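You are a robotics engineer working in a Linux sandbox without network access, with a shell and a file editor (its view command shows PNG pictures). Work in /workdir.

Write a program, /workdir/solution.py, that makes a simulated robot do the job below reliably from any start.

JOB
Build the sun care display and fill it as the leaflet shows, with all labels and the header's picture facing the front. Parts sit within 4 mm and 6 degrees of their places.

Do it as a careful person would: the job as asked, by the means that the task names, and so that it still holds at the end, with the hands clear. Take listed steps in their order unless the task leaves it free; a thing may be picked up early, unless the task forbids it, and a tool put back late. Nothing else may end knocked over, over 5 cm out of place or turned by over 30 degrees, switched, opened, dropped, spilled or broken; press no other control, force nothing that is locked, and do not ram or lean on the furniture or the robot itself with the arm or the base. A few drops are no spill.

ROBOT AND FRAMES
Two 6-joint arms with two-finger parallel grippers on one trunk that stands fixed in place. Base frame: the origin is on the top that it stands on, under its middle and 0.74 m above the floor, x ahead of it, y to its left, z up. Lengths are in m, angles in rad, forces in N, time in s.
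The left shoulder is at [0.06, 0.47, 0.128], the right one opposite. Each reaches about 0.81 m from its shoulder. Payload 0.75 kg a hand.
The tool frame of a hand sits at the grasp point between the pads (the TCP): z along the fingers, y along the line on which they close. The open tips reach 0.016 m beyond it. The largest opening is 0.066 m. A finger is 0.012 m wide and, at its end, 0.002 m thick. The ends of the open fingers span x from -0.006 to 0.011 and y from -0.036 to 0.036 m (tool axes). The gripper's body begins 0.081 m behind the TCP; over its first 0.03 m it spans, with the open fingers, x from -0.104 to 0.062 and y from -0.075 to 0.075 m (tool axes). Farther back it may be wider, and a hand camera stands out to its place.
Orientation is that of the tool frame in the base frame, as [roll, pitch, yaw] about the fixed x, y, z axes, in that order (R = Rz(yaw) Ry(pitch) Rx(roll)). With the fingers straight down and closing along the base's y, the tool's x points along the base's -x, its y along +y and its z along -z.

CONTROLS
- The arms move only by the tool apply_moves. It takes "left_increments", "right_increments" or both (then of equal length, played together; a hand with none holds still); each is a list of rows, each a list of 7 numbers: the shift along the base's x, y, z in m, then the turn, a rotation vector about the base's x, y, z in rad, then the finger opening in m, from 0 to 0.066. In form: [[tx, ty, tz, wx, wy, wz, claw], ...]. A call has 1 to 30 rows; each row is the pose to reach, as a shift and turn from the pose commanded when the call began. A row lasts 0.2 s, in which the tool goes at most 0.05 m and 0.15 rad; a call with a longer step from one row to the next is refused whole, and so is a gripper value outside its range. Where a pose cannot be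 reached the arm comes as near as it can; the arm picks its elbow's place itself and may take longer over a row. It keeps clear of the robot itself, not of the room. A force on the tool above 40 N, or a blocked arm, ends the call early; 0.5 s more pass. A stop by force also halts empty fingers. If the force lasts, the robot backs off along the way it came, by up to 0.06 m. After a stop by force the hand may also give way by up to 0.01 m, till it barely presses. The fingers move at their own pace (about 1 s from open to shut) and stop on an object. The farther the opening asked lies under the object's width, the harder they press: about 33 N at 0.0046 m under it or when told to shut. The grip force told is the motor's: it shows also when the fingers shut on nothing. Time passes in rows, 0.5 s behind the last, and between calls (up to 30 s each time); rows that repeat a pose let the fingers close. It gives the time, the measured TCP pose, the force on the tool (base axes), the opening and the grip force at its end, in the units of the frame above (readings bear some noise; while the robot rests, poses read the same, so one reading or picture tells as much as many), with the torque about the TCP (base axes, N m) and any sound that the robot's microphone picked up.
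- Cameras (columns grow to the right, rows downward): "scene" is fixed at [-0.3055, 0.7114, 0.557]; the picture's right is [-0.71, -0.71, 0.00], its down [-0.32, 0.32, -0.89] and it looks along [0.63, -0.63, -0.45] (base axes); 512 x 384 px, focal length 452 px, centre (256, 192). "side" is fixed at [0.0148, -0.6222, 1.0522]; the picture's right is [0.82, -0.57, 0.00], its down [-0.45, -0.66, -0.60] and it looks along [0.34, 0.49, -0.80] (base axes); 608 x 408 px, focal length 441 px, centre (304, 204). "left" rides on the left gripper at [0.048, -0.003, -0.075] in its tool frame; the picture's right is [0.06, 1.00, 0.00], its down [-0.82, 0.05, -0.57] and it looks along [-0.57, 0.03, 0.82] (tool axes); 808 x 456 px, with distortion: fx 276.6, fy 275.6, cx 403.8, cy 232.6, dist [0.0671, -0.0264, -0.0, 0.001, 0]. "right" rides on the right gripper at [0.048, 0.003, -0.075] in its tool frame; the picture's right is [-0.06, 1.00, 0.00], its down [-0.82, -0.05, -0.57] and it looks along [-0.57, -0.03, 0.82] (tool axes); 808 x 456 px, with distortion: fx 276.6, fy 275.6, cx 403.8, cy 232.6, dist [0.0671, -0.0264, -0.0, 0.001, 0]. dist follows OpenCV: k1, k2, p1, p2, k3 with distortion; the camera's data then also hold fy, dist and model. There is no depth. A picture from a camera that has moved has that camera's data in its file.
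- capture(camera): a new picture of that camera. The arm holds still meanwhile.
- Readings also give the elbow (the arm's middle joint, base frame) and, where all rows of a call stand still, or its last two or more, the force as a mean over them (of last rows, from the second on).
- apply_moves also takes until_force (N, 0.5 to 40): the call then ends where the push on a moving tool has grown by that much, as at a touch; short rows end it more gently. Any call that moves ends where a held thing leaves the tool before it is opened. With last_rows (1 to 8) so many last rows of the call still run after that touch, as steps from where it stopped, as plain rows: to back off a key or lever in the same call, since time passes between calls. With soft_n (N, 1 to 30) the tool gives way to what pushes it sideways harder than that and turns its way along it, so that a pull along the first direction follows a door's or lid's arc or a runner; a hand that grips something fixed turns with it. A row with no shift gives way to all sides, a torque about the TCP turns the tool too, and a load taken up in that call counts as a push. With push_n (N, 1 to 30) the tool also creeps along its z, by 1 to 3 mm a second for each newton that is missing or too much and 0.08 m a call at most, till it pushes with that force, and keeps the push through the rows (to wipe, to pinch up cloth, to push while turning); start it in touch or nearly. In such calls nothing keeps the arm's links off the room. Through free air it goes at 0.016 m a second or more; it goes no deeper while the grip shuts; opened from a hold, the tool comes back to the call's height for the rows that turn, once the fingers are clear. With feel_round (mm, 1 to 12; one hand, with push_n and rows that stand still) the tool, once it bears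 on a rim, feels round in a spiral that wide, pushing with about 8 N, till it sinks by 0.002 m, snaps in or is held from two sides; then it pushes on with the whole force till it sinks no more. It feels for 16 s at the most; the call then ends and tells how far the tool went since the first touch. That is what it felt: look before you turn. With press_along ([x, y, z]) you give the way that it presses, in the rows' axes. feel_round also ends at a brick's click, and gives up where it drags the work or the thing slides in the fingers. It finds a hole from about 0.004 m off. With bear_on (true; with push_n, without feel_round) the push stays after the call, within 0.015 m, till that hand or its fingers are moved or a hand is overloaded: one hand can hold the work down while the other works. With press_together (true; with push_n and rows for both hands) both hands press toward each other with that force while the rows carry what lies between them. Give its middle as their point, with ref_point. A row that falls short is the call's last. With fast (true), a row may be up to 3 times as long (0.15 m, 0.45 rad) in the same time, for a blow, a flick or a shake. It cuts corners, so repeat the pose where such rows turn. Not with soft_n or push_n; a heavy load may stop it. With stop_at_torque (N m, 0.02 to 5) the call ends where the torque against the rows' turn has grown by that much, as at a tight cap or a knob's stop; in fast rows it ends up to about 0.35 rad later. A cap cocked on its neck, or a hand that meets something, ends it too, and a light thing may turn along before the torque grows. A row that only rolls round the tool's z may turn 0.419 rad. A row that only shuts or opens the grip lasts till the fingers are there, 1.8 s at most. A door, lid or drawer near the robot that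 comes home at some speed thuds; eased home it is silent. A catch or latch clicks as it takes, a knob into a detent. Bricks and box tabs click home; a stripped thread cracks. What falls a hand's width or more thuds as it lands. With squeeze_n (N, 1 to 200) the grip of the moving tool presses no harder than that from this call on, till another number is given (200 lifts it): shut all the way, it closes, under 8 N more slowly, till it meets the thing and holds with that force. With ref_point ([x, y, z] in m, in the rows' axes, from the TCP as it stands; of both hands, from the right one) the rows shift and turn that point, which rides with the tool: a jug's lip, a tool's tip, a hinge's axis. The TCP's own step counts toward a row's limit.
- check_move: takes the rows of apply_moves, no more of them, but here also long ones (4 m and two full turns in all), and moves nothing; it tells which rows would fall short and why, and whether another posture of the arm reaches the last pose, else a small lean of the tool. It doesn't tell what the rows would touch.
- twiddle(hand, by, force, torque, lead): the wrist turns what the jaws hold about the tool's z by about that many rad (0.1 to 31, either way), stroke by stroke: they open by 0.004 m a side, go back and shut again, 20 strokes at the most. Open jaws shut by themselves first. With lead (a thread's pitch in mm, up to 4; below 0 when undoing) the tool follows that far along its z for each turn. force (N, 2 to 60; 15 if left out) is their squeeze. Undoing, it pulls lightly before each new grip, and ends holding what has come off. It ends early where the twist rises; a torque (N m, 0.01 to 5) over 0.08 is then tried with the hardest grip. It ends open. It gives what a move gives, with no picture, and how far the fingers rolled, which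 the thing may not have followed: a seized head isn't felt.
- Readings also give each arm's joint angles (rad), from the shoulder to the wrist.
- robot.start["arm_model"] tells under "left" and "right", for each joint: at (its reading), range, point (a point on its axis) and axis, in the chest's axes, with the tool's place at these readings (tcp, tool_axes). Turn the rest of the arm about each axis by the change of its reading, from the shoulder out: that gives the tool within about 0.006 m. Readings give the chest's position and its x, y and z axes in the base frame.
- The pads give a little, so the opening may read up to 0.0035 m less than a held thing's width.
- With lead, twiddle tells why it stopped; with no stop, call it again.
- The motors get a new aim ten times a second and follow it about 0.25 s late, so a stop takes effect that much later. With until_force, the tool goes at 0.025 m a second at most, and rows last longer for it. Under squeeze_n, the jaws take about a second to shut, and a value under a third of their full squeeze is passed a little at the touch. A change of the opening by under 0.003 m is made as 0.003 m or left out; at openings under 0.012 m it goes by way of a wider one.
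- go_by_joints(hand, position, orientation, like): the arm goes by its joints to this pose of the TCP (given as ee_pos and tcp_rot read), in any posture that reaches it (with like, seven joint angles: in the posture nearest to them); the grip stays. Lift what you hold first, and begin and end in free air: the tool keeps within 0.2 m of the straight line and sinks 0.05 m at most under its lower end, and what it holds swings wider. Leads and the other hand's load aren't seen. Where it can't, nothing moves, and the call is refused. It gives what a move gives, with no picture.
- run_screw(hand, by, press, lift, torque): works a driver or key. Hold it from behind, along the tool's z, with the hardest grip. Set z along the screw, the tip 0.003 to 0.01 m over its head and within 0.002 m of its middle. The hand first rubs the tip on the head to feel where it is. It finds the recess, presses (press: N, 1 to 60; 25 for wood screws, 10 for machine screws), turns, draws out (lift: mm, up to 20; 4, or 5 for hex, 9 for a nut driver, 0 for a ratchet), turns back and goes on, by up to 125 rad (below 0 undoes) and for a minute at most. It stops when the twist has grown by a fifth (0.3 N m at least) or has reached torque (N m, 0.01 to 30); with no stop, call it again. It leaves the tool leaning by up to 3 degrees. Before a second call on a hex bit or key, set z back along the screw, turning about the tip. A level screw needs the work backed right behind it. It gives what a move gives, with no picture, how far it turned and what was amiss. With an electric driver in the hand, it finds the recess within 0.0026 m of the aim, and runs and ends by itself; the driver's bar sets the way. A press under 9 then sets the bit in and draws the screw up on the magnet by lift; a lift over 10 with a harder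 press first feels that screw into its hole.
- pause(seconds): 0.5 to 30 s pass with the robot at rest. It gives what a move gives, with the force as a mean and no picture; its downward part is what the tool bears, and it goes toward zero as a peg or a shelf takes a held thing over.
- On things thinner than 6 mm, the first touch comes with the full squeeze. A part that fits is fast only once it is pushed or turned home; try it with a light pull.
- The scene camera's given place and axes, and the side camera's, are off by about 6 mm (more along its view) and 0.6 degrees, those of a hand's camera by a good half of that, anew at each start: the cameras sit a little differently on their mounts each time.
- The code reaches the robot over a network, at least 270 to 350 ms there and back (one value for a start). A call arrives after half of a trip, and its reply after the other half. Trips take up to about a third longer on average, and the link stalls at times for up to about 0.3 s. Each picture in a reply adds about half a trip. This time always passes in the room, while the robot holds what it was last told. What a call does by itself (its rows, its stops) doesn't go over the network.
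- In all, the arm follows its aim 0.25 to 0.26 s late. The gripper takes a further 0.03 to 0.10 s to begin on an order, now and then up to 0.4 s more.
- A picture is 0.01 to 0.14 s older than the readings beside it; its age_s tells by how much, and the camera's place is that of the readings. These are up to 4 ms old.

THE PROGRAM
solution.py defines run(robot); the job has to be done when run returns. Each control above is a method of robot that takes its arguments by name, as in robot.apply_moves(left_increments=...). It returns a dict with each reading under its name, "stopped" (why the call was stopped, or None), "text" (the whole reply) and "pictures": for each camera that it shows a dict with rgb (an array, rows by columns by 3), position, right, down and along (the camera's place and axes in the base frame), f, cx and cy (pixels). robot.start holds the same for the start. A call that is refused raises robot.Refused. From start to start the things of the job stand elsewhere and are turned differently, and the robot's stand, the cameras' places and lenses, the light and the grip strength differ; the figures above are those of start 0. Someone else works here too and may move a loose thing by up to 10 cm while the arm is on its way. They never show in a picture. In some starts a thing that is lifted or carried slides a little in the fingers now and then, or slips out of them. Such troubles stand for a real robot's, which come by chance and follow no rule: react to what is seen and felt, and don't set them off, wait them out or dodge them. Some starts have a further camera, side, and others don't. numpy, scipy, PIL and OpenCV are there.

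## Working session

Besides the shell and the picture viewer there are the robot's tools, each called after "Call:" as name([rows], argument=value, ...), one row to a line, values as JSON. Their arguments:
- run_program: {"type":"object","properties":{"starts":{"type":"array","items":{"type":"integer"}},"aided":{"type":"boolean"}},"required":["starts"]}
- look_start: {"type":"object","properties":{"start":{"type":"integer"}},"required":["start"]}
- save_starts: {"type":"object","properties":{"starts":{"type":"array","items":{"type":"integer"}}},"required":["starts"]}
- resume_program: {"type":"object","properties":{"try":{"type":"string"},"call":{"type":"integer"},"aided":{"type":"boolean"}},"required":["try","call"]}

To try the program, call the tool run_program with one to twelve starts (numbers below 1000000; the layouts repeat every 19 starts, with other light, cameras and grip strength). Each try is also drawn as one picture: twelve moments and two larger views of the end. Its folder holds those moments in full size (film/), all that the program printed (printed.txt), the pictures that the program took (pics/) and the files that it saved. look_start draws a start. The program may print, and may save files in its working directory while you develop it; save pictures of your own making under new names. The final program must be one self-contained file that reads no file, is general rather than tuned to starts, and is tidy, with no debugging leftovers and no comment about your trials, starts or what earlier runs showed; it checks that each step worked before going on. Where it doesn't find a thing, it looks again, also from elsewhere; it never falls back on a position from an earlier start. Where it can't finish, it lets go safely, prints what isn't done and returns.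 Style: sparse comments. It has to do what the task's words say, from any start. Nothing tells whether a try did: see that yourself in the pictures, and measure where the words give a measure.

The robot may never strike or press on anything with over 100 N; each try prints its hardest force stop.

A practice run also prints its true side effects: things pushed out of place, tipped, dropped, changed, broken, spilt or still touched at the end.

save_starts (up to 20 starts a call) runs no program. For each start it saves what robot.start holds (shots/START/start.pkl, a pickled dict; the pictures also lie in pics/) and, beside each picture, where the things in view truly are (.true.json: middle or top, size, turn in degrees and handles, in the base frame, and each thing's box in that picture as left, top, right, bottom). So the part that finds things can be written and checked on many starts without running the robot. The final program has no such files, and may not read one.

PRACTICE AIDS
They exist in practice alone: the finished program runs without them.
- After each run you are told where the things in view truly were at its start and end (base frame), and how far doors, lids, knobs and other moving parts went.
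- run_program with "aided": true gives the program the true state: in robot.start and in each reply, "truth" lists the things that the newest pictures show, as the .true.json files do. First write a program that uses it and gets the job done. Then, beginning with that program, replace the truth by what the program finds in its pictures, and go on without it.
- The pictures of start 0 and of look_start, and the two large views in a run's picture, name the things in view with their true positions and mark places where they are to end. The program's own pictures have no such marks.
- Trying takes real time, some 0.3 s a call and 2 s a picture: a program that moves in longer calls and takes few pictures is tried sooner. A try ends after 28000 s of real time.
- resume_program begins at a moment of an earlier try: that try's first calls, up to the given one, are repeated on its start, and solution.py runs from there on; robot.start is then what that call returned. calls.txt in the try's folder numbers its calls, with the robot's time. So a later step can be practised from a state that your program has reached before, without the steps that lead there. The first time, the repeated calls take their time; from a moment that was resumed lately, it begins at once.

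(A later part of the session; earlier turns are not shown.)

Call:
run_program(starts=[0,1,2,3,4,5,6,7,8,9,10,11], aided=true)

```text
start 0: the program ran to its end; ended at 1504 s after 582 calls; force stops 0; side effects: none; picture: runs/019_start0/film.png
truly, at the start (base frame, m): shelf support middle [0.328, 0.494, 0.044], turned -122.0 degrees; shelf support middle [0.296, 0.444, 0.044], turned -122.0 degrees; display shelf middle [0.083, -0.23, 0.007], turned -124.0 degrees; header board middle [0.591, 0.223, 0.108], turned -106.0 degrees; sun topper middle [0.245, 0.364, 0.04], turned -122.0 degrees; yellow tester tube middle [0.423, -0.422, 0.056], turned 146.0 degrees; orange tester tube middle [0.624, 0.022, 0.056], turned -39.0 degrees; blue tester tube middle [0.456, -0.125, 0.056], turned -18.0 degrees; green tester bottle middle [0.445, -0.222, 0.044], turned 175.0 degrees; white tester bottle middle [0.529, -0.053, 0.044], turned -69.0 degrees; cooling mask carton middle [0.433, -0.298, 0.041], turned 39.0 degrees; lip balm stick middle [0.518, -0.301, 0.035], turned 109.0 degrees; lip balm stick middle [0.382, -0.122, 0.035], turned -55.0 degrees; slotted part holder middle [0.28, 0.418, 0.011], turned -122.0 degrees; slotted board holder middle [0.595, 0.222, 0.011], turned -106.0 degrees; display plinth middle [0.335, 0.08, 0.013], turned -90.0 degrees
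truly, at the end (base frame, m): shelf support middle [0.363, -0.038, 0.048], turned -90.0 degrees; shelf support middle [0.363, 0.198, 0.048], turned 90.0 degrees; display shelf middle [0.363, 0.079, 0.073], turned 90.0 degrees; header board middle [0.402, 0.08, 0.108], turned -90.0 degrees; sun topper middle [0.398, 0.079, 0.211], turned -90.0 degrees; yellow tester tube middle [0.292, 0.142, 0.07], turned -89.0 degrees; orange tester tube middle [0.291, 0.079, 0.07], turned -90.0 degrees; blue tester tube middle [0.291, 0.017, 0.07], turned -87.0 degrees; green tester bottle middle [0.362, 0.007, 0.115], turned 93.0 degrees; white tester bottle middle [0.364, 0.151, 0.115], turned 91.0 degrees; cooling mask carton middle [0.363, 0.079, 0.112], turned 90.0 degrees; lip balm stick middle [0.291, 0.202, 0.049], turned -25.0 degrees; lip balm stick middle [0.291, -0.042, 0.049], turned -62.0 degrees; slotted part holder middle [0.28, 0.418, 0.011], turned -122.0 degrees
TROUBLE:1 ENTER:14 RELOCATE:1 left the tool;:0 INDUCED:0 calls 582 pics 232 t 1504 cpu 221 done 13

start 1: the program ran to its end; ended at 2447 s after 927 calls; force stops 0; side effects: none; picture: runs/019_start1/film.png
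truly, at the start (base frame, m): shelf support middle [0.363, 0.461, 0.044], turned -87.0 degrees; shelf support middle [0.366, 0.402, 0.044], turned -87.0 degrees; display shelf middle [0.15, -0.124, 0.007], turned -96.0 degrees; header board middle [0.59, 0.229, 0.108], turned -72.0 degrees; sun topper middle [0.371, 0.307, 0.04], turned -87.0 degrees; yellow tester tube middle [0.464, -0.306, 0.056], turned -136.0 degrees; orange tester tube middle [0.506, -0.156, 0.056], turned 95.0 degrees; blue tester tube middle [0.306, -0.206, 0.056], turned 37.0 degrees; green tester bottle middle [0.48, -0.003, 0.044], turned -136.0 degrees; white tester bottle middle [0.457, -0.376, 0.044], turned -79.0 degrees; cooling mask carton middle [0.438, -0.181, 0.041], turned -108.0 degrees; lip balm stick middle [0.271, -0.354, 0.035], turned 145.0 degrees; lip balm stick middle [0.473, -0.079, 0.035], turned -104.0 degrees; display plinth middle [0.335, 0.08, 0.013], turned -90.0 degrees; slotted part holder middle [0.368, 0.372, 0.011], turned -87.0 degrees; slotted board holder middle [0.593, 0.23, 0.011], turned -72.0 degrees
truly, at the end (base frame, m): shelf support middle [0.363, -0.038, 0.048], turned 90.0 degrees; shelf support middle [0.363, 0.198, 0.048], turned 90.0 degrees; display shelf middle [0.363, 0.08, 0.073], turned -90.0 degrees; header board middle [0.402, 0.08, 0.108], turned -90.0 degrees; sun topper middle [0.398, 0.079, 0.211], turned -90.0 degrees; yellow tester tube middle [0.292, 0.142, 0.07], turned -90.0 degrees; orange tester tube middle [0.29, 0.08, 0.07], turned -90.0 degrees; blue tester tube middle [0.291, 0.018, 0.07], turned -90.0 degrees; green tester bottle middle [0.363, 0.151, 0.115], turned -87.0 degrees; white tester bottle middle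 [0.363, 0.009, 0.115], turned -88.0 degrees; cooling mask carton middle [0.362, 0.079, 0.112], turned -89.0 degrees; lip balm stick middle [0.241, -0.402, 0.012], turned 149.0 degrees; lip balm stick middle [0.291, 0.201, 0.049], turned 121.0 degrees; slotted part holder middle [0.368, 0.372, 0.011], turned -87.0 degrees
Stopped because the lip balm is not in its place: the arm stopped: out of reach. Not done: lip balm
TROUBLE:24 ENTER:15 RELOCATE:11 left the tool;:4 INDUCED:0 calls 927 pics 332 t 2447 cpu 354 done 12

start 2: the program ran to its end; ended at 1473 s after 593 calls; force stops 0; side effects: none; picture: runs/019_start2/film.png
truly, at the start (base frame, m): shelf support middle [0.314, 0.482, 0.044], turned -97.0 degrees; shelf support middle [0.307, 0.422, 0.044], turned -97.0 degrees; display shelf middle [0.212, -0.305, 0.007], turned -76.0 degrees; header board middle [0.629, 0.139, 0.108], turned -83.0 degrees; sun topper middle [0.295, 0.328, 0.04], turned -97.0 degrees; yellow tester tube middle [0.397, -0.453, 0.056], turned -174.0 degrees; orange tester tube middle [0.421, -0.365, 0.056], turned 130.0 degrees; blue tester tube middle [0.159, -0.058, 0.056], turned -45.0 degrees; green tester bottle middle [0.416, -0.26, 0.044], turned -121.0 degrees; white tester bottle middle [0.505, 0.003, 0.044], turned 179.0 degrees; cooling mask carton middle [0.57, -0.044, 0.041], turned -121.0 degrees; lip balm stick middle [0.483, -0.15, 0.035], turned 172.0 degrees; lip balm stick middle [0.32, -0.249, 0.035], turned -132.0 degrees; display plinth middle [0.335, 0.03, 0.013], turned -90.0 degrees; slotted part holder middle [0.303, 0.392, 0.011], turned -97.0 degrees; slotted board holder middle [0.632, 0.139, 0.011], turned -83.0 degrees
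truly, at the end (base frame, m): shelf support middle [0.363, -0.088, 0.048], turned -90.0 degrees; shelf support middle [0.363, 0.148, 0.048], turned -90.0 degrees; display shelf middle [0.363, 0.03, 0.073], turned 90.0 degrees; header board middle [0.402, 0.03, 0.108], turned -90.0 degrees; sun topper middle [0.398, 0.03, 0.211], turned 90.0 degrees; yellow tester tube middle [0.292, 0.092, 0.07], turned 90.0 degrees; orange tester tube middle [0.291, 0.029, 0.07], turned -90.0 degrees; blue tester tube middle [0.29, -0.031, 0.07], turned -90.0 degrees; green tester bottle middle [0.363, 0.101, 0.115], turned -89.0 degrees; white tester bottle middle [0.363, -0.043, 0.115], turned -90.0 degrees; cooling mask carton middle [0.363, 0.029, 0.112], turned -90.0 degrees; lip balm stick middle [0.292, 0.152, 0.049], turned 69.0 degrees; lip balm stick middle [0.291, -0.091, 0.049], turned -111.0 degrees; slotted part holder middle [0.303, 0.391, 0.011], turned -97.0 degrees
TROUBLE:2 ENTER:17 RELOCATE:0 left the tool;:0 INDUCED:0 calls 593 pics 241 t 1473 cpu 224 done 13

start 3: the program ran to its end; ended at 1400 s after 538 calls; force stops 1, the hardest at 40 N; side effects: none; picture: runs/019_start3/film.png
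truly, at the start (base frame, m): shelf support middle [0.286, 0.37, 0.044], turned -76.0 degrees; shelf support middle [0.3, 0.312, 0.044], turned -76.0 degrees; display shelf middle [0.299, -0.581, 0.007], turned -175.0 degrees; header board middle [0.493, 0.043, 0.108], turned -109.0 degrees; sun topper middle [0.323, 0.22, 0.04], turned -76.0 degrees; yellow tester tube middle [0.334, -0.325, 0.056], turned -88.0 degrees; orange tester tube middle [0.175, -0.343, 0.056], turned -54.0 degrees; blue tester tube middle [0.43, -0.21, 0.056], turned -158.0 degrees; green tester bottle middle [0.403, -0.282, 0.044], turned -2.0 degrees; white tester bottle middle [0.466, -0.138, 0.044], turned 40.0 degrees; cooling mask carton middle [0.432, -0.409, 0.041], turned -82.0 degrees; lip balm stick middle [0.296, -0.467, 0.035], turned -85.0 degrees; lip balm stick middle [0.107, -0.125, 0.035], turned -143.0 degrees; slotted part holder middle [0.307, 0.283, 0.011], turned -76.0 degrees; slotted board holder middle [0.497, 0.041, 0.011], turned -109.0 degrees; display plinth middle [0.285, -0.07, 0.013], turned -90.0 degrees
truly, at the end (base frame, m): shelf support middle [0.313, -0.188, 0.048], turned -90.0 degrees; shelf support middle [0.313, 0.049, 0.048], turned -90.0 degrees; display shelf middle [0.312, -0.069, 0.073], turned 90.0 degrees; header board middle [0.352, -0.07, 0.108], turned -90.0 degrees; sun topper middle [0.348, -0.07, 0.211], turned -90.0 degrees; yellow tester tube middle [0.242, -0.007, 0.07], turned 90.0 degrees; orange tester tube middle [0.241, -0.069, 0.07], turned 90.0 degrees; blue tester tube middle [0.241, -0.131, 0.07], turned -90.0 degrees; green tester bottle middle [0.313, -0.141, 0.115], turned 93.0 degrees; white tester bottle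 middle [0.311, 0.003, 0.115], turned 87.0 degrees; cooling mask carton middle [0.312, -0.068, 0.112], turned 90.0 degrees; lip balm stick middle [0.241, -0.191, 0.049], turned 178.0 degrees; lip balm stick middle [0.241, 0.052, 0.049], turned -74.0 degrees; leaflet middle [0.609, -0.418, 0.133], turned -91.0 degrees
TROUBLE:2 ENTER:17 RELOCATE:2 left the tool;:0 INDUCED:0 calls 538 pics 221 t 1400 cpu 209 done 13

start 4: the program ran to its end; ended at 1727 s after 650 calls; force stops 0; side effects: none; picture: runs/019_start4/film.png
truly, at the start (base frame, m): shelf support middle [0.213, 0.512, 0.044], turned -75.0 degrees; shelf support middle [0.229, 0.454, 0.044], turned -75.0 degrees; display shelf middle [0.282, -0.343, 0.007], turned -91.0 degrees; header board middle [0.615, 0.17, 0.108], turned -71.0 degrees; sun topper middle [0.253, 0.362, 0.04], turned -75.0 degrees; yellow tester tube middle [0.175, -0.31, 0.056], turned -151.0 degrees; orange tester tube middle [0.4, -0.137, 0.056], turned 50.0 degrees; blue tester tube middle [0.208, -0.123, 0.056], turned -52.0 degrees; green tester bottle middle [0.503, -0.242, 0.044], turned 134.0 degrees; white tester bottle middle [0.427, -0.382, 0.044], turned 96.0 degrees; cooling mask carton middle [0.434, -0.314, 0.041], turned 164.0 degrees; lip balm stick middle [0.486, -0.385, 0.035], turned 139.0 degrees; lip balm stick middle [0.437, -0.22, 0.035], turned 163.0 degrees; display plinth middle [0.335, 0.08, 0.013], turned -90.0 degrees; slotted board holder middle [0.618, 0.172, 0.011], turned -71.0 degrees; slotted part holder middle [0.237, 0.425, 0.011], turned -75.0 degrees
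truly, at the end (base frame, m): shelf support middle [0.363, -0.038, 0.048], turned 90.0 degrees; shelf support middle [0.363, 0.198, 0.048], turned -90.0 degrees; display shelf middle [0.363, 0.08, 0.073], turned -90.0 degrees; header board middle [0.402, 0.08, 0.108], turned -90.0 degrees; sun topper middle [0.398, 0.08, 0.211], turned 90.0 degrees; yellow tester tube middle [0.291, 0.141, 0.07], turned -90.0 degrees; orange tester tube middle [0.291, 0.081, 0.07], turned 90.0 degrees; blue tester tube middle [0.291, 0.019, 0.07], turned -90.0 degrees; green tester bottle middle [0.363, 0.009, 0.115], turned 90.0 degrees; white tester bottle middle [0.363, 0.152, 0.115], turned 90.0 degrees; cooling mask carton middle [0.363, 0.079, 0.112], turned 90.0 degrees; lip balm stick middle [0.291, 0.202, 0.049], turned 2.0 degrees; lip balm stick middle [0.291, -0.041, 0.049], turned -176.0 degrees; slotted part holder middle [0.236, 0.424, 0.011], turned -75.0 degrees
TROUBLE:13 ENTER:13 RELOCATE:0 left the tool;:0 INDUCED:0 calls 650 pics 248 t 1726 cpu 236 done 13

start 5: the program ran to its end; ended at 1368 s after 553 calls; force stops 0; side effects: none; picture: runs/019_start5/film.png
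truly, at the start (base frame, m): shelf support middle [0.36, 0.402, 0.044], turned -80.0 degrees; shelf support middle [0.37, 0.343, 0.044], turned -80.0 degrees; display shelf middle [0.078, -0.229, 0.007], turned -114.0 degrees; header board middle [0.518, 0.177, 0.108], turned -91.0 degrees; sun topper middle [0.387, 0.249, 0.04], turned -80.0 degrees; yellow tester tube middle [0.269, -0.458, 0.056], turned -124.0 degrees; orange tester tube middle [0.442, -0.265, 0.056], turned 136.0 degrees; blue tester tube middle [0.433, -0.4, 0.056], turned 96.0 degrees; green tester bottle middle [0.325, -0.244, 0.044], turned 65.0 degrees; white tester bottle middle [0.486, -0.029, 0.044], turned 146.0 degrees; cooling mask carton middle [0.326, -0.335, 0.041], turned -74.0 degrees; lip balm stick middle [0.412, -0.131, 0.035], turned 77.0 degrees; lip balm stick middle [0.404, -0.194, 0.035], turned 55.0 degrees; display plinth middle [0.285, -0.02, 0.013], turned -90.0 degrees; slotted part holder middle [0.376, 0.313, 0.011], turned -80.0 degrees; slotted board holder middle [0.522, 0.177, 0.011], turned -91.0 degrees
truly, at the end (base frame, m): shelf support middle [0.313, -0.138, 0.048], turned -90.0 degrees; shelf support middle [0.313, 0.098, 0.048], turned -90.0 degrees; display shelf middle [0.313, -0.02, 0.073], turned 90.0 degrees; header board middle [0.355, -0.02, 0.109], turned -90.0 degrees; sun topper middle [0.355, -0.021, 0.211], turned -90.0 degrees; yellow tester tube middle [0.241, 0.043, 0.07], turned 89.0 degrees; orange tester tube middle [0.241, -0.019, 0.07], turned 90.0 degrees; blue tester tube middle [0.241, -0.082, 0.07], turned -90.0 degrees; green tester bottle middle [0.312, 0.052, 0.115], turned -89.0 degrees; white tester bottle middle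 [0.314, -0.092, 0.115], turned -91.0 degrees; cooling mask carton middle [0.312, -0.019, 0.112], turned -90.0 degrees; lip balm stick middle [0.241, 0.101, 0.049], turned -44.0 degrees; lip balm stick middle [0.241, -0.142, 0.049], turned 45.0 degrees; pink rugby ball middle [0.58, 0.44, 0.056], turned 93.0 degrees; slotted part holder middle [0.376, 0.313, 0.011], turned -80.0 degrees
TROUBLE:1 ENTER:17 RELOCATE:0 left the tool;:0 INDUCED:0 calls 553 pics 230 t 1368 cpu 215 done 13

start 6: the program ran to its end; ended at 1065 s after 420 calls; force stops 0; side effects: none; picture: runs/019_start6/film.png
truly, at the start (base frame, m): shelf support middle [0.267, 0.347, 0.044], turned -54.0 degrees; shelf support middle [0.302, 0.298, 0.044], turned -54.0 degrees; display shelf middle [0.507, -0.388, 0.007], turned 90.0 degrees; header board middle [0.506, 0.124, 0.108], turned -96.0 degrees; sun topper middle [0.357, 0.221, 0.04], turned -54.0 degrees; yellow tester tube middle [0.356, -0.337, 0.056], turned 175.0 degrees; orange tester tube middle [0.177, -0.281, 0.056], turned 138.0 degrees; blue tester tube middle [0.281, -0.376, 0.056], turned -122.0 degrees; green tester bottle middle [0.46, -0.6, 0.044], turned -43.0 degrees; white tester bottle middle [0.425, -0.376, 0.044], turned -7.0 degrees; cooling mask carton middle [0.302, -0.447, 0.041], turned -180.0 degrees; lip balm stick middle [0.289, -0.308, 0.035], turned 32.0 degrees; lip balm stick middle [0.615, -0.064, 0.035], turned -68.0 degrees; display plinth middle [0.335, -0.07, 0.013], turned -90.0 degrees; slotted board holder middle [0.51, 0.123, 0.011], turned -96.0 degrees; slotted part holder middle [0.319, 0.273, 0.011], turned -54.0 degrees
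truly, at the end (base frame, m): shelf support middle [0.363, -0.188, 0.048], turned 90.0 degrees; shelf support middle [0.363, 0.048, 0.048], turned -90.0 degrees; display shelf middle [0.362, -0.069, 0.073], turned 90.0 degrees; header board middle [0.405, -0.07, 0.109], turned -90.0 degrees; sun topper middle [0.405, -0.071, 0.211], turned -90.0 degrees; yellow tester tube middle [0.29, -0.007, 0.07], turned -90.0 degrees; orange tester tube middle [0.127, -0.221, 0.013], turned 35.0 degrees; blue tester tube middle [0.281, -0.376, 0.056], turned -122.0 degrees; green tester bottle middle [0.362, 0.003, 0.115], turned -90.0 degrees; white tester bottle middle [0.363, -0.142, 0.115], turned -89.0 degrees; cooling mask carton middle [0.362, -0.069, 0.112], turned -90.0 degrees; lip balm stick middle [0.289, -0.308, 0.035], turned 32.0 degrees; lip balm stick middle [0.615, -0.064, 0.035], turned -68.0 degrees
Stopped because the orange tube is not in its place: a move was refused: it found no way there; nothing moved. Not done: orange tube, blue tube, lip balm, lip balm
While clearing the hands: a move was refused: it found no way there; nothing moved
While clearing the hands: a move was refused: it found no way there; nothing moved
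While clearing the hands: a move was refused: it found no way there; nothing moved
TROUBLE:18 ENTER:9 RELOCATE:4 left the tool;:4 INDUCED:0 calls 420 pics 161 t 1062 cpu 189 done 9

start 7: the program ran to its end; ended at 1383 s after 547 calls; force stops 0; side effects: none; picture: runs/019_start7/film.png
truly, at the start (base frame, m): shelf support middle [0.355, 0.4, 0.044], turned -64.0 degrees; shelf support middle [0.381, 0.346, 0.044], turned -64.0 degrees; display shelf middle [0.277, -0.374, 0.007], turned -84.0 degrees; header board middle [0.553, 0.144, 0.108], turned -93.0 degrees; sun topper middle [0.423, 0.261, 0.04], turned -64.0 degrees; yellow tester tube middle [0.472, -0.133, 0.056], turned -155.0 degrees; orange tester tube middle [0.583, -0.098, 0.056], turned 151.0 degrees; blue tester tube middle [0.094, -0.26, 0.056], turned -90.0 degrees; green tester bottle middle [0.42, -0.536, 0.044], turned -140.0 degrees; white tester bottle middle [0.439, -0.304, 0.044], turned 3.0 degrees; cooling mask carton middle [0.489, -0.195, 0.041], turned 171.0 degrees; lip balm stick middle [0.479, -0.408, 0.035], turned -50.0 degrees; lip balm stick middle [0.515, -0.25, 0.035], turned -39.0 degrees; display plinth middle [0.335, -0.02, 0.013], turned -90.0 degrees; slotted part holder middle [0.394, 0.319, 0.011], turned -64.0 degrees; slotted board holder middle [0.557, 0.144, 0.011], turned -93.0 degrees
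truly, at the end (base frame, m): shelf support middle [0.363, -0.138, 0.048], turned -90.0 degrees; shelf support middle [0.363, 0.098, 0.048], turned -90.0 degrees; display shelf middle [0.363, -0.019, 0.073], turned 90.0 degrees; header board middle [0.405, -0.02, 0.109], turned -90.0 degrees; sun topper middle [0.405, -0.021, 0.211], turned -90.0 degrees; yellow tester tube middle [0.291, 0.043, 0.07], turned -90.0 degrees; orange tester tube middle [0.291, -0.019, 0.07], turned -90.0 degrees; blue tester tube middle [0.291, -0.081, 0.07], turned -91.0 degrees; green tester bottle middle [0.363, 0.054, 0.115], turned -89.0 degrees; white tester bottle middle [0.364, -0.09, 0.115], turned -88.0 degrees; cooling mask carton middle [0.363, -0.018, 0.112], turned 90.0 degrees; lip balm stick middle [0.29, 0.102, 0.049], turned 48.0 degrees; lip balm stick middle [0.291, -0.141, 0.049], turned -1.0 degrees; slotted part holder middle [0.394, 0.319, 0.011], turned -64.0 degrees
TROUBLE:2 ENTER:14 RELOCATE:1 left the tool;:2 INDUCED:0 calls 547 pics 222 t 1383 cpu 219 done 13

start 8: the program ran to its end; ended at 1443 s after 577 calls; force stops 0; side effects: none; picture: runs/019_start8/film.png
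truly, at the start (base frame, m): shelf support middle [0.326, 0.433, 0.044], turned -89.0 degrees; shelf support middle [0.326, 0.373, 0.044], turned -89.0 degrees; display shelf middle [0.193, -0.322, 0.007], turned 94.0 degrees; header board middle [0.557, 0.137, 0.108], turned -88.0 degrees; sun topper middle [0.327, 0.278, 0.04], turned -89.0 degrees; yellow tester tube middle [0.346, -0.477, 0.056], turned 166.0 degrees; orange tester tube middle [0.479, -0.093, 0.056], turned 68.0 degrees; blue tester tube middle [0.492, -0.286, 0.056], turned 63.0 degrees; green tester bottle middle [0.331, -0.246, 0.044], turned -149.0 degrees; white tester bottle middle [0.422, -0.334, 0.044], turned 2.0 degrees; cooling mask carton middle [0.426, -0.558, 0.041], turned -128.0 degrees; lip balm stick middle [0.498, -0.404, 0.035], turned 171.0 degrees; lip balm stick middle [0.571, -0.051, 0.035], turned 76.0 degrees; display plinth middle [0.335, -0.02, 0.013], turned -90.0 degrees; slotted part holder middle [0.326, 0.343, 0.011], turned -89.0 degrees; slotted board holder middle [0.561, 0.137, 0.011], turned -88.0 degrees
truly, at the end (base frame, m): shelf support middle [0.363, -0.137, 0.048], turned -90.0 degrees; shelf support middle [0.363, 0.099, 0.048], turned 90.0 degrees; display shelf middle [0.363, -0.019, 0.073], turned -90.0 degrees; header board middle [0.408, -0.02, 0.108], turned -90.0 degrees; sun topper middle [0.412, -0.02, 0.211], turned 89.0 degrees; yellow tester tube middle [0.292, 0.042, 0.07], turned -90.0 degrees; orange tester tube middle [0.291, -0.019, 0.07], turned -90.0 degrees; blue tester tube middle [0.291, -0.081, 0.07], turned -87.0 degrees; green tester bottle middle [0.362, 0.054, 0.115], turned -89.0 degrees; white tester bottle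 middle [0.364, -0.091, 0.115], turned -84.0 degrees; cooling mask carton middle [0.363, -0.018, 0.112], turned -90.0 degrees; lip balm stick middle [0.291, -0.142, 0.049], turned -145.0 degrees; lip balm stick middle [0.292, 0.102, 0.049], turned 61.0 degrees; slotted part holder middle [0.326, 0.343, 0.011], turned -90.0 degrees
TROUBLE:1 ENTER:17 RELOCATE:0 left the tool;:0 INDUCED:0 calls 577 pics 238 t 1443 cpu 226 done 13

start 9: the program ran to its end; ended at 1348 s after 525 calls; force stops 1, the hardest at 58 N; side effects: none; picture: runs/019_start9/film.png
truly, at the start (base frame, m): shelf support middle [0.275, 0.321, 0.044], turned -75.0 degrees; shelf support middle [0.29, 0.263, 0.044], turned -75.0 degrees; display shelf middle [0.278, -0.441, 0.007], turned -92.0 degrees; header board middle [0.539, 0.135, 0.108], turned -69.0 degrees; sun topper middle [0.315, 0.171, 0.04], turned -75.0 degrees; yellow tester tube middle [0.158, -0.281, 0.056], turned -129.0 degrees; orange tester tube middle [0.376, -0.306, 0.056], turned -1.0 degrees; blue tester tube middle [0.416, -0.473, 0.056], turned 168.0 degrees; green tester bottle middle [0.563, -0.125, 0.044], turned -145.0 degrees; white tester bottle middle [0.492, -0.103, 0.044], turned 33.0 degrees; cooling mask carton middle [0.143, -0.067, 0.041], turned 157.0 degrees; lip balm stick middle [0.516, -0.397, 0.035], turned -168.0 degrees; lip balm stick middle [0.385, -0.416, 0.035], turned -12.0 degrees; display plinth middle [0.335, -0.07, 0.013], turned -90.0 degrees; slotted part holder middle [0.298, 0.234, 0.011], turned -75.0 degrees; slotted board holder middle [0.543, 0.137, 0.011], turned -69.0 degrees
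truly, at the end (base frame, m): shelf support middle [0.363, -0.188, 0.048], turned -90.0 degrees; shelf support middle [0.363, 0.049, 0.048], turned 90.0 degrees; display shelf middle [0.363, -0.069, 0.073], turned 90.0 degrees; header board middle [0.402, -0.07, 0.108], turned -90.0 degrees; sun topper middle [0.398, -0.071, 0.211], turned -90.0 degrees; yellow tester tube middle [0.291, -0.007, 0.07], turned -90.0 degrees; orange tester tube middle [0.291, -0.069, 0.07], turned -89.0 degrees; blue tester tube middle [0.291, -0.131, 0.07], turned -90.0 degrees; green tester bottle middle [0.363, 0.004, 0.115], turned -96.0 degrees; white tester bottle middle [0.364, -0.141, 0.115], turned -90.0 degrees; cooling mask carton middle [0.363, -0.068, 0.112], turned 90.0 degrees; lip balm stick middle [0.291, 0.052, 0.049], turned -73.0 degrees; lip balm stick middle [0.291, -0.191, 0.049], turned 42.0 degrees; sun stick carton middle [0.24, 0.8, 0.009], turned 7.0 degrees
TROUBLE:1 ENTER:14 RELOCATE:1 left the tool;:0 INDUCED:0 calls 525 pics 217 t 1348 cpu 213 done 13

start 10: the program ran to its end; ended at 1156 s after 454 calls; force stops 0; side effects: none; picture: runs/019_start10/film.png
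truly, at the start (base frame, m): shelf support middle [0.376, 0.398, 0.044], turned -118.0 degrees; shelf support middle [0.347, 0.346, 0.044], turned -118.0 degrees; display shelf middle [0.269, -0.386, 0.007], turned -91.0 degrees; header board middle [0.58, 0.116, 0.108], turned -57.0 degrees; sun topper middle [0.302, 0.262, 0.04], turned -118.0 degrees; yellow tester tube middle [0.34, -0.394, 0.056], turned -113.0 degrees; orange tester tube middle [0.473, -0.166, 0.056], turned 117.0 degrees; blue tester tube middle [0.468, -0.5, 0.056], turned 56.0 degrees; green tester bottle middle [0.094, -0.105, 0.044], turned 142.0 degrees; white tester bottle middle [0.484, -0.417, 0.044], turned 42.0 degrees; cooling mask carton middle [0.488, -0.271, 0.041], turned -147.0 degrees; lip balm stick middle [0.184, -0.285, 0.035], turned -157.0 degrees; lip balm stick middle [0.39, -0.27, 0.035], turned 6.0 degrees; display plinth middle [0.335, -0.02, 0.013], turned -90.0 degrees; slotted part holder middle [0.333, 0.319, 0.011], turned -118.0 degrees; slotted board holder middle [0.583, 0.118, 0.011], turned -57.0 degrees
truly, at the end (base frame, m): shelf support middle [0.363, -0.138, 0.048], turned -90.0 degrees; shelf support middle [0.363, 0.098, 0.048], turned -90.0 degrees; display shelf middle [0.363, -0.02, 0.073], turned 90.0 degrees; header board middle [0.402, -0.02, 0.108], turned -90.0 degrees; sun topper middle [0.398, -0.02, 0.211], turned 90.0 degrees; yellow tester tube middle [0.292, 0.042, 0.07], turned -90.0 degrees; orange tester tube middle [0.291, -0.019, 0.07], turned 90.0 degrees; blue tester tube middle [0.291, -0.081, 0.07], turned -90.0 degrees; green tester bottle middle [0.364, 0.052, 0.115], turned -89.0 degrees; white tester bottle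 middle [0.364, -0.092, 0.115], turned -91.0 degrees; cooling mask carton middle [0.363, -0.02, 0.112], turned 90.0 degrees; lip balm stick middle [0.291, -0.141, 0.049], turned 56.0 degrees; lip balm stick middle [0.291, 0.101, 0.049], turned 69.0 degrees; slotted part holder middle [0.332, 0.319, 0.011], turned -119.0 degrees
TROUBLE:0 ENTER:13 RELOCATE:0 left the tool;:0 INDUCED:0 calls 454 pics 189 t 1156 cpu 183 done 13

start 11: the program ran to its end; ended at 1392 s after 537 calls; force stops 0; side effects: none; picture: runs/019_start11/film.png
truly, at the start (base frame, m): shelf support middle [0.208, 0.363, 0.044], turned -86.0 degrees; shelf support middle [0.212, 0.303, 0.044], turned -86.0 degrees; display shelf middle [0.212, -0.339, 0.007], turned -92.0 degrees; header board middle [0.54, 0.065, 0.108], turned -121.0 degrees; sun topper middle [0.218, 0.209, 0.04], turned -86.0 degrees; yellow tester tube middle [0.032, -0.091, 0.056], turned -81.0 degrees; orange tester tube middle [0.351, -0.239, 0.056], turned 159.0 degrees; blue tester tube middle [0.373, -0.452, 0.056], turned -102.0 degrees; green tester bottle middle [0.03, -0.24, 0.044], turned 28.0 degrees; white tester bottle middle [0.426, -0.166, 0.044], turned -115.0 degrees; cooling mask carton middle [0.274, -0.522, 0.041], turned -145.0 degrees; lip balm stick middle [0.37, -0.543, 0.035], turned -10.0 degrees; lip balm stick middle [0.406, -0.305, 0.035], turned -124.0 degrees; display plinth middle [0.285, -0.02, 0.013], turned -90.0 degrees; slotted board holder middle [0.543, 0.063, 0.011], turned -121.0 degrees; slotted part holder middle [0.214, 0.273, 0.011], turned -86.0 degrees
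truly, at the end (base frame, m): shelf support middle [0.313, -0.138, 0.048], turned 90.0 degrees; shelf support middle [0.313, 0.098, 0.048], turned 90.0 degrees; display shelf middle [0.312, -0.019, 0.073], turned -90.0 degrees; header board middle [0.352, -0.02, 0.108], turned -90.0 degrees; sun topper middle [0.348, -0.021, 0.211], turned 90.0 degrees; yellow tester tube middle [0.24, 0.042, 0.07], turned 90.0 degrees; orange tester tube middle [0.241, -0.019, 0.07], turned 89.0 degrees; blue tester tube middle [0.241, -0.081, 0.07], turned -90.0 degrees; green tester bottle middle [0.313, -0.092, 0.115], turned 91.0 degrees; white tester bottle middle [0.313, 0.053, 0.115], turned 90.0 degrees; cooling mask carton middle [0.312, -0.02, 0.112], turned 90.0 degrees; lip balm stick middle [0.241, -0.142, 0.049], turned 58.0 degrees; lip balm stick middle [0.241, 0.102, 0.049], turned -34.0 degrees; pink rugby ball middle [0.58, 0.44, 0.056], turned 93.0 degrees
TROUBLE:1 ENTER:17 RELOCATE:2 left the tool;:0 INDUCED:0 calls 537 pics 220 t 1392 cpu 213 done 13
```

View /workdir/runs/019_start2/film.png

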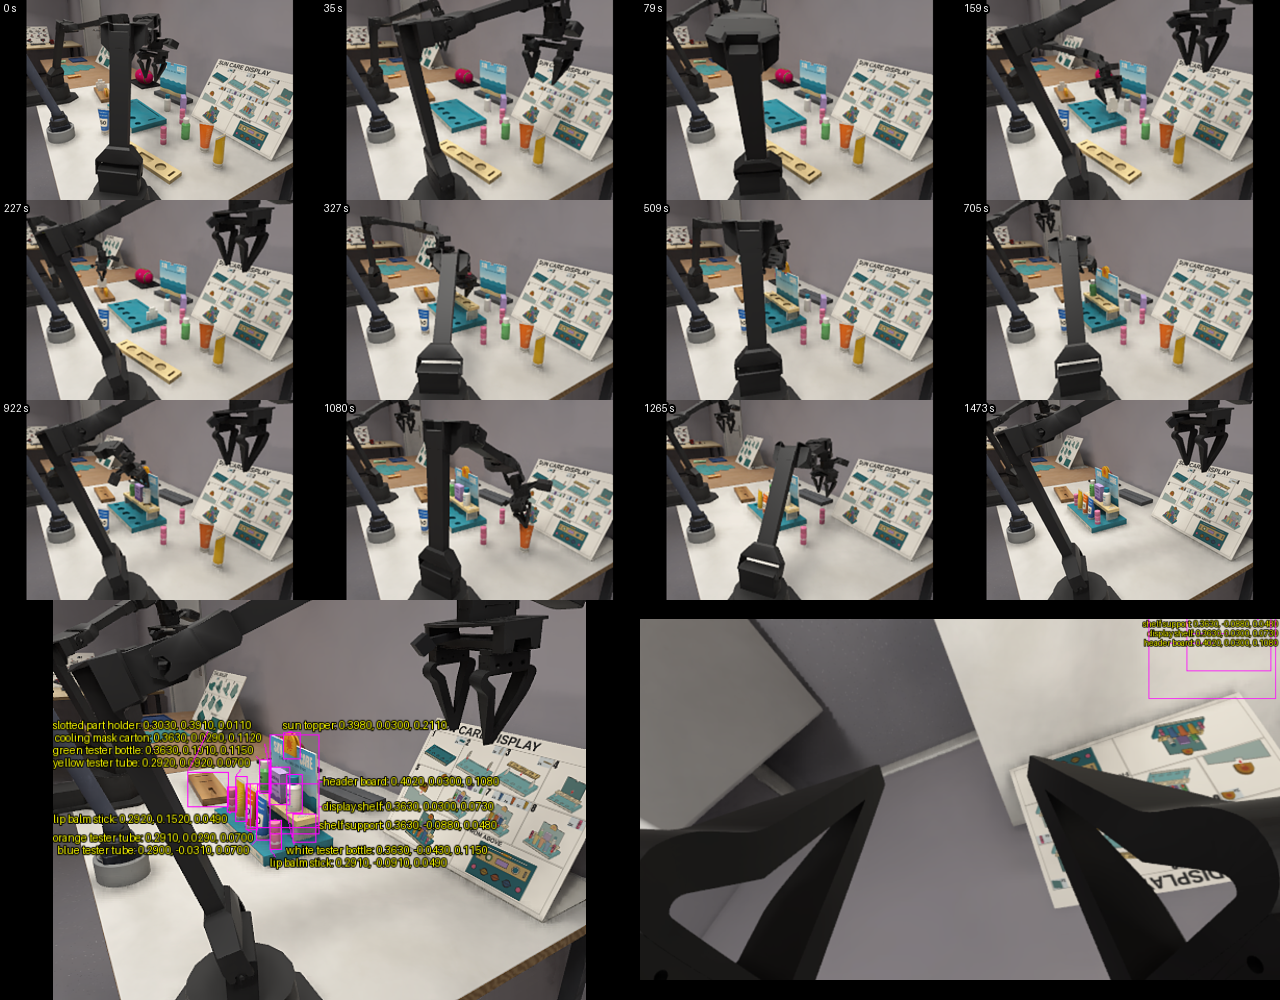

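```bash
cd /workdir; ls runs/019_start2 runs/019_start2/film; for s in 0 1 2 3 4 5 6 7 8 9 10 11; do echo "== $s"; grep -E "TROUBLE|TEXT|MOVED|REFUSED" runs/019_start$s/log.txt | cut -c1-190 | head -14; done
```

```text
runs/019_start2:
calls.txt
ck_125.pkl
ck_169.pkl
ck_244.pkl
ck_276.pkl
ck_348.pkl
ck_38.pkl
ck_391.pkl
ck_424.pkl
ck_455.pkl
ck_509.pkl
ck_559.pkl
ck_68.pkl
ck_97.pkl
film
film.png
log.txt
pics
printed.txt
rec.pkl
solution.py

runs/019_start2/film:
00_0s.png
01_35s.png
02_79s.png
03_159s.png
04_227s.png
05_327s.png
06_509s.png
07_705s.png
08_922s.png
09_1080s.png
10_1265s.png
11_1473s.png
== 0
 480 1228.5   TROUBLE the blue tube is not between the fingers pick
== 1
 110  311.3   TEXT apply_moves stopped in row 21 (right hand): the held thing left the tool; the commanded pose is now the measured one
 111  312.3   TROUBLE the arm stopped: stopped in row 21 (right hand): the held thing left the tool; the commanded pose is now the measured one _go/go
 197  532.0    MOVED sun topper [0.406, 0.079, 0.206] -90.0 [0.482, 0.042, 0.01] 155.0 88
 197  532.0    TEXT apply_moves heard: thud
 539 1458.4   TROUBLE the blue tube is not between the fingers pick
 551 1483.6   TROUBLE the blue tube is not between the fingers pick
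 563 1508.6   TROUBLE the blue tube is not between the fingers pick
 575 1533.5   TROUBLE the blue tube is not between the fingers pick
 587 1558.8   TROUBLE the blue tube is not between the fingers pick
 599 1582.5   TROUBLE the blue tube is not between the fingers pick
 615 1619.4   TEXT apply_moves heard: thud / stopped in row 13 (right hand): the held thing left the tool; the commanded pose is now the measured one
 616 1620.5   TROUBLE the arm stopped: stopped in row 13 (right hand): the held thing left the tool; the commanded pose is now the measured one _go/go
 688 1857.6   TROUBLE the blue tube is not where it was pick
 714 1930.3   TROUBLE the blue tube is not between the fingers pick
== 2
 463 1152.0   TROUBLE the blue tube is not between the fingers pick
 475 1176.2   TROUBLE the blue tube is not between the fingers pick
== 3
 106  303.3   MOVED display shelf [0.299, -0.581, 0.007] -175.0 [0.351, -0.619, 0.007] -176.0 0
 107  305.9   TEXT apply_moves stops so far: 1, the hardest at 40 N / stopped in row 8 (right hand): the force on the tool passed its limit at 40 N (the readings are from after the stop); th
 108  307.1   TEXT go_by_joints stops so far: 1, the hardest at 40 N
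 108  307.1   TROUBLE the arm stopped: stopped in row 8 (right hand): the force on the tool passed its limit at 40 N (the readings are from after the stop); the commanded pose is now the mea
 109  311.0   TEXT apply_moves stops so far: 1, the hardest at 40 N
 111  314.8    TEXT apply_moves right hand out of reach, approached as far as the arm can: row 8 (row 8: the arm would meet the robot's body; short by 0.006 m and 0.035 rad) / stops so far: 
 112  315.8    TEXT go_by_joints stops so far: 1, the hardest at 40 N
 112  315.8    TROUBLE the arm stopped: out of reach _go/go
 113  318.7    TEXT apply_moves stops so far: 1, the hardest at 40 N
 115  325.1    TEXT apply_moves stops so far: 1, the hardest at 40 N
 117  332.8    TEXT apply_moves stops so far: 1, the hardest at 40 N
 118  334.9    TEXT apply_moves stops so far: 1, the hardest at 40 N
 120  343.7   TEXT apply_moves stops so far: 1, the hardest at 40 N
 122  347.5   TEXT apply_moves stops so far: 1, the hardest at 40 N
== 4
  44  144.9   TEXT apply_moves left hand out of reach, approached as far as the arm can: row 4 (row 4: the arm would meet the robot's body; short by 0.01 m and 0.0 rad)
  45  146.1   TROUBLE the arm stopped: out of reach line
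  51  163.7   TEXT apply_moves left hand out of reach, approached as far as the arm can: row 6 (row 6: the arm would meet the robot's body; short by 0.003 m and 0.0 rad)
  52  164.8   TROUBLE the arm stopped: out of reach line
  57  175.8   TEXT apply_moves left hand out of reach, approached as far as the arm can: row 5 (row 5: the arm would meet the robot's body; short by 0.005 m and 0.0 rad)
  58  176.8   TROUBLE the arm stopped: out of reach line
  65  196.3   TEXT apply_moves left hand out of reach, approached as far as the arm can: row 4 (row 4: the arm would meet the robot's body; short by 0.009 m and 0.0 rad)
  66  197.4   TROUBLE the arm stopped: out of reach line
  72  214.8   TEXT apply_moves left hand out of reach, approached as far as the arm can: row 4 (row 4: the arm would meet the robot's body; short by 0.004 m and 0.0 rad)
  73  215.9   TROUBLE the arm stopped: out of reach line
  79  229.5   TEXT apply_moves left hand out of reach, approached as far as the arm can: row 3 (row 3: the arm would meet the robot's body; short by 0.005 m and 0.0 rad)
  80  230.6   TROUBLE the arm stopped: out of reach line
  86  247.6   TEXT apply_moves left hand out of reach, approached as far as the arm can: row 3 (row 3: the arm would meet the robot's body; short by 0.009 m and 0.0 rad)
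  87  248.7   TROUBLE the arm stopped: out of reach line
== 5
 206  537.6   TROUBLE the green bottle is not where it was pick
== 6
 106  294.9   MOVED display shelf [0.507, -0.388, 0.007] 90.0 [0.487, -0.306, 0.007] 91.0 0
 107  294.9   TROUBLE the shelf is not where it was pick
 129  359.2   TEXT apply_moves stopped in row 6 (right hand): the held thing left the tool; the commanded pose is now the measured one
 130  360.2   TROUBLE the arm stopped: stopped in row 6 (right hand): the held thing left the tool; the commanded pose is now the measured one _go/go
 372  959.6   TEXT apply_moves heard: thud / stopped in row 13 (right hand): the held thing left the tool; the commanded pose is now the measured one
 373  960.7   TROUBLE the arm stopped: stopped in row 13 (right hand): the held thing left the tool; the commanded pose is now the measured one _go/go
 397 1038.1   TEXT apply_moves left hand out of reach, approached as far as the arm can: row 17 (row 17: the arm would meet the robot's body; short by 0.008 m and 0.035 rad)
 398 1039.1   TROUBLE the arm stopped: out of reach _go/go
 399 1040.8   TEXT apply_moves left hand out of reach, approached as far as the arm can: row 2 (row 2: the arm would meet the robot's body; short by 0.016 m and 0.0 rad)
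 400 1041.8   TROUBLE the arm stopped: out of reach _go/go
 401 1043.3   TEXT apply_moves left hand out of reach, approached as far as the arm can: row 2 (row 2: the arm would meet the robot's body; short by 0.018 m and 0.017 rad)
 402 1044.3   TROUBLE the arm stopped: out of reach _go/go
 403 1045.9   TEXT apply_moves left hand out of reach, approached as far as the arm can: row 2 (row 2: the arm would meet the robot's body; short by 0.015 m and 0.035 rad)
 404 1046.9   TROUBLE the arm stopped: out of reach _go/go
== 7
 377  960.6   TEXT apply_moves stopped in row 6 (right hand): the held thing left the tool; the commanded pose is now the measured one
 378  961.6   TROUBLE the arm stopped: stopped in row 6 (right hand): the held thing left the tool; the commanded pose is now the measured one _go/go
 404 1034.5   TROUBLE the orange tube is not where it was pick
== 8
 169  454.4   TROUBLE the topper is not between the fingers pick
== 9
 105  301.3   MOVED display shelf [0.278, -0.441, 0.007] -92.0 [0.22, -0.384, 0.007] -93.0 0
 106  303.9   TEXT apply_moves stops so far: 1, the hardest at 58 N / stopped in row 7 (right hand): the force on the tool passed its limit at 58 N (the readings are from after the stop); th
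 107  304.9   TEXT go_by_joints stops so far: 1, the hardest at 58 N
 107  304.9   TROUBLE the arm stopped: stopped in row 7 (right hand): the force on the tool passed its limit at 58 N (the readings are from after the stop); the commanded pose is now the mea
 108  308.6   TEXT apply_moves stops so far: 1, the hardest at 58 N
 110  313.0    TEXT apply_moves stops so far: 1, the hardest at 58 N
 112  321.3    TEXT apply_moves stops so far: 1, the hardest at 58 N
 113  323.7    TEXT apply_moves stops so far: 1, the hardest at 58 N
 115  330.8    TEXT apply_moves stops so far: 1, the hardest at 58 N
 117  339.6   TEXT apply_moves stops so far: 1, the hardest at 58 N
 119  348.2   TEXT apply_moves stops so far: 1, the hardest at 58 N
 121  351.9   TEXT apply_moves stops so far: 1, the hardest at 58 N
 122  354.8   TEXT apply_moves stops so far: 1, the hardest at 58 N
 124  357.6   TEXT apply_moves stops so far: 1, the hardest at 58 N
== 10
== 11
 118  352.8   MOVED display shelf [0.212, -0.339, 0.007] -92.0 [0.263, -0.337, 0.007] -92.0 0
 119  352.8   TROUBLE the shelf is not where it was pick
 307  831.3    MOVED green tester bottle [0.314, -0.087, 0.115] 91.0 [0.309, -0.091, 0.116] 90.0 2
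```

```bash
cd /workdir && awk '$1>=100 && $1<=112' runs/019_start3/log.txt | cut -c1-200; echo; awk '$1>=100 && $1<=108' runs/019_start9/log.txt | cut -c1-200; echo;  awk '$1>=101 && $1<=108' runs/019_start6/log.txt | cut -c1-200
```

```text
 101  289.1    go L [290 553 372] q[0.35 -0.35 1.45 0.00 1.90 0.00] miss[-3.7 -2.1 3.9]
 102  294.8   go R [266 -582 108] q[-0.55 -0.44 2.42 0.09 1.00 -0.46] miss[-0.2 -0.9 0.3]
 103  294.8   #43R shelf True n280 s1.00 u0.1 d[0.4 -0.1 0.4 0.0 0.0 0.1] err[-4.9 0.3 0.0] -0.1d lean 0.0/0 
 103  294.8   #43R carton None  err[-4.7 -0.1 0.1] -179.5d lean 0.0/0 unfaced 
 103  294.8   #43R lip balm True n83 s0.90 u0.4 d[0.9 1.0 0.3 -0.1 -0.0 -1.7] err[-4.9 0.2 0.2] 0.0d lean 0.0/0 
 103  294.8  plan 0.0 R w56 spot[0 0 11] z[0.00 0.00 -1.00] 
 103  294.8  PICK R shelf 
 103  294.8   PARK L
 104  299.6   go R [297 -580 79] q[-0.44 -0.18 2.30 -0.00 1.02 -0.52] miss[0.1 0.4 0.9]
 105  299.6   #44R shelf True n256 s1.00 u0.1 d[-0.4 -0.3 0.3 0.0 0.0 0.0] err[-4.8 0.6 0.0] -0.1d lean 0.0/0 
 106  303.3   MOVED display shelf [0.299, -0.581, 0.007] -175.0 [0.351, -0.619, 0.007] -176.0 0
 106  303.3   line R miss[0.9 0.2 0.2]  F[-0 2 -1]
 107  305.9   TEXT apply_moves stops so far: 1, the hardest at 40 N / stopped in row 8 (right hand): the force on the tool passed its limit at 40 N (the readings are from after the stop); the commande
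 108  307.1   TEXT go_by_joints stops so far: 1, the hardest at 40 N
 108  307.1   TROUBLE the arm stopped: stopped in row 8 (right hand): the force on the tool passed its limit at 40 N (the readings are from after the stop); the commanded pose is now the measured one 
 108  307.1  INSPECT shelf
 108  307.1   PARK L
 109  311.0   TEXT apply_moves stops so far: 1, the hardest at 40 N
 109  311.0   go R [263 -574 151] q[-0.48 -0.48 2.29 0.02 1.22 -0.15] miss[0.5 -0.6 0.1]
 110  311.0   #45R shelf False n52 s0.17 u1.4 d[-0.1 3.6 0.3 0.1 0.1 -0.7] err[-59.8 40.6 0.0] 0.9d lean 0.0/0 
 110  311.0   RELOCATE shelf
 110  311.0    PARK L
 111  314.8    TEXT apply_moves right hand out of reach, approached as far as the arm can: row 8 (row 8: the arm would meet the robot's body; short by 0.006 m and 0.035 rad) / stops so far: 1, the har
 112  315.8    TEXT go_by_joints stops so far: 1, the hardest at 40 N
 112  315.8    TROUBLE the arm stopped: out of reach _go/go
 112  315.8  INSPECT shelf
 112  315.8   RELOCATE shelf
 112  315.8    PARK L

 100  285.3    go L [293 554 368] q[0.35 -0.35 1.45 0.00 1.90 0.00] miss[-1.1 -1.5 -0.3]
 101  290.3   go R [266 -444 153] q[0.13 -0.50 2.31 -0.00 1.30 0.07] miss[1.2 0.2 3.0]
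 102  290.3   #43R shelf True n447 s1.00 u0.4 d[1.3 -0.4 0.6 0.0 -0.1 0.0] err[-3.9 -1.7 0.0] -0.3d lean 0.0/0 
 102  290.3   #43R yellow tube None  err[-2.4 -1.6 0.1] 179.7d lean 0.0/0 unfaced 
 102  290.3   #43R orange tube None  err[-2.1 -5.8 0.1] 179.2d lean 0.0/0 unfaced 
 102  290.3   #43R blue tube True n106 s0.79 u0.1 d[-0.4 -0.1 0.1 0.1 -0.0 -0.7] err[-4.0 -2.8 0.1] 179.3d lean 0.0/0 unfaced 
 102  290.3   #43R lip balm True n87 s0.95 u0.4 d[0.8 0.9 -0.4 0.1 -0.0 -0.9] err[-4.3 -2.7 0.1] 0.0d lean 0.0/0 
 102  290.3  plan 0.0 R w56 spot[0 0 11] z[0.00 0.00 -1.00] 
 102  290.3  PICK R shelf 
 102  290.3   PARK L
 103  297.5   go R [273 -440 76] q[0.14 -0.33 2.44 0.00 1.03 -1.39] miss[-0.8 0.3 -1.6]
 104  297.5   #44R shelf True n249 s1.00 u0.8 d[-0.0 -0.3 0.5 -0.1 -0.2 0.0] err[-4.0 -2.4 0.1] -0.3d lean 0.0/0 
 105  301.3   MOVED display shelf [0.278, -0.441, 0.007] -92.0 [0.22, -0.384, 0.007] -93.0 0
 105  301.3   line R miss[-0.2 -1.0 -0.6]  F[1 -0 -2]
 106  303.9   TEXT apply_moves stops so far: 1, the hardest at 58 N / stopped in row 7 (right hand): the force on the tool passed its limit at 58 N (the readings are from after the stop); the commande
 107  304.9   TEXT go_by_joints stops so far: 1, the hardest at 58 N
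 107  304.9   TROUBLE the arm stopped: stopped in row 7 (right hand): the force on the tool passed its limit at 58 N (the readings are from after the stop); the commanded pose is now the measured one 
 107  304.9  INSPECT shelf
 107  304.9   PARK L
 108  308.6   TEXT apply_moves stops so far: 1, the hardest at 58 N
 108  308.6   go R [277 -456 145] q[0.03 -0.43 2.28 0.03 1.30 -1.74] miss[0.3 0.5 1.4]

 101  273.0   #43L plinth True n419 s0.98 u0.3 d[0.1 0.1 0.6 -0.1 -0.1 0.0] err[-1.5 2.6 1.0] -0.2d lean 0.1/0 
 101  273.0   #43L support True n70 s0.86 u0.8 d[-0.2 -0.4 0.1 -0.1 0.1 -0.6] err[-0.6 2.2 -1.4] -0.0d lean 0.6/0 
 101  273.0 seated support True [0.3 -0.2 -0.4 0.3 0.4 0.1] err[-0.6 2.2 -1.4] -0.0d lean 0.6/0
 101  273.0 CHECKPOINT shelf
 101  273.0 INSTALL shelf
 101  273.0  INSPECT shelf
 101  273.0   PARK L
 103  283.8    go L [291 552 369] q[0.35 -0.35 1.45 0.00 1.90 0.00] miss[-2.2 -2.9 0.3]
 104  288.5   go R [437 -431 150] q[-0.03 -0.15 2.09 0.36 0.80 -0.75] miss[1.8 -1.6 0.1]
 105  288.5   #44R shelf True n394 s0.99 u0.7 d[-2.1 -0.5 -0.5 -0.0 0.2 -0.1] err[-2.3 0.3 -0.0] -0.1d lean 0.0/0 
 105  288.5   #44R green bottle None  err[-2.2 1.7 0.2] 52.4d lean 0.0/0 unfaced 
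 105  288.5   #44R carton None  err[-2.0 2.3 0.1] 0.4d lean 0.0/0 unfaced 
 105  288.5   #44R white bottle True n85 s0.79 u0.9 d[0.8 0.3 -0.1 0.2 -0.2 0.5] err[-2.0 2.0 0.1] -74.1d lean 0.0/0 unfaced 
 105  288.5   #44R yellow tube True n31 s0.97 u0.5 d[1.2 1.1 0.1 -0.0 -0.1 -0.4] err[-2.7 2.9 0.1] 179.8d lean 0.0/0 unfaced 
 105  288.5  plan 0.5 R w56 spot[0 0 11] z[0.57 0.00 -0.82] 
 105  288.5  PICK R shelf 
 105  288.5   PARK L
 106  294.9   MOVED display shelf [0.507, -0.388, 0.007] 90.0 [0.487, -0.306, 0.007] 91.0 0
 106  294.9   go R [504 -414 72] q[-0.13 0.44 1.61 0.64 1.25 -1.95] miss[0.2 -1.1 -1.8]
 107  294.9   #45R shelf False n38 s0.15 u0.1 d[0.5 -0.5 0.3 -0.0 -0.1 0.2] err[17.1 -81.4 -0.0] -1.2d lean 0.0/0 
 107  294.9   TROUBLE the shelf is not where it was pick
 107  294.9  INSPECT shelf
 107  294.9   PARK L
 108  300.2   go R [521 -485 134] q[-0.10 0.40 1.34 0.16 1.44 -1.83] miss[0.5 1.1 -0.5]
```

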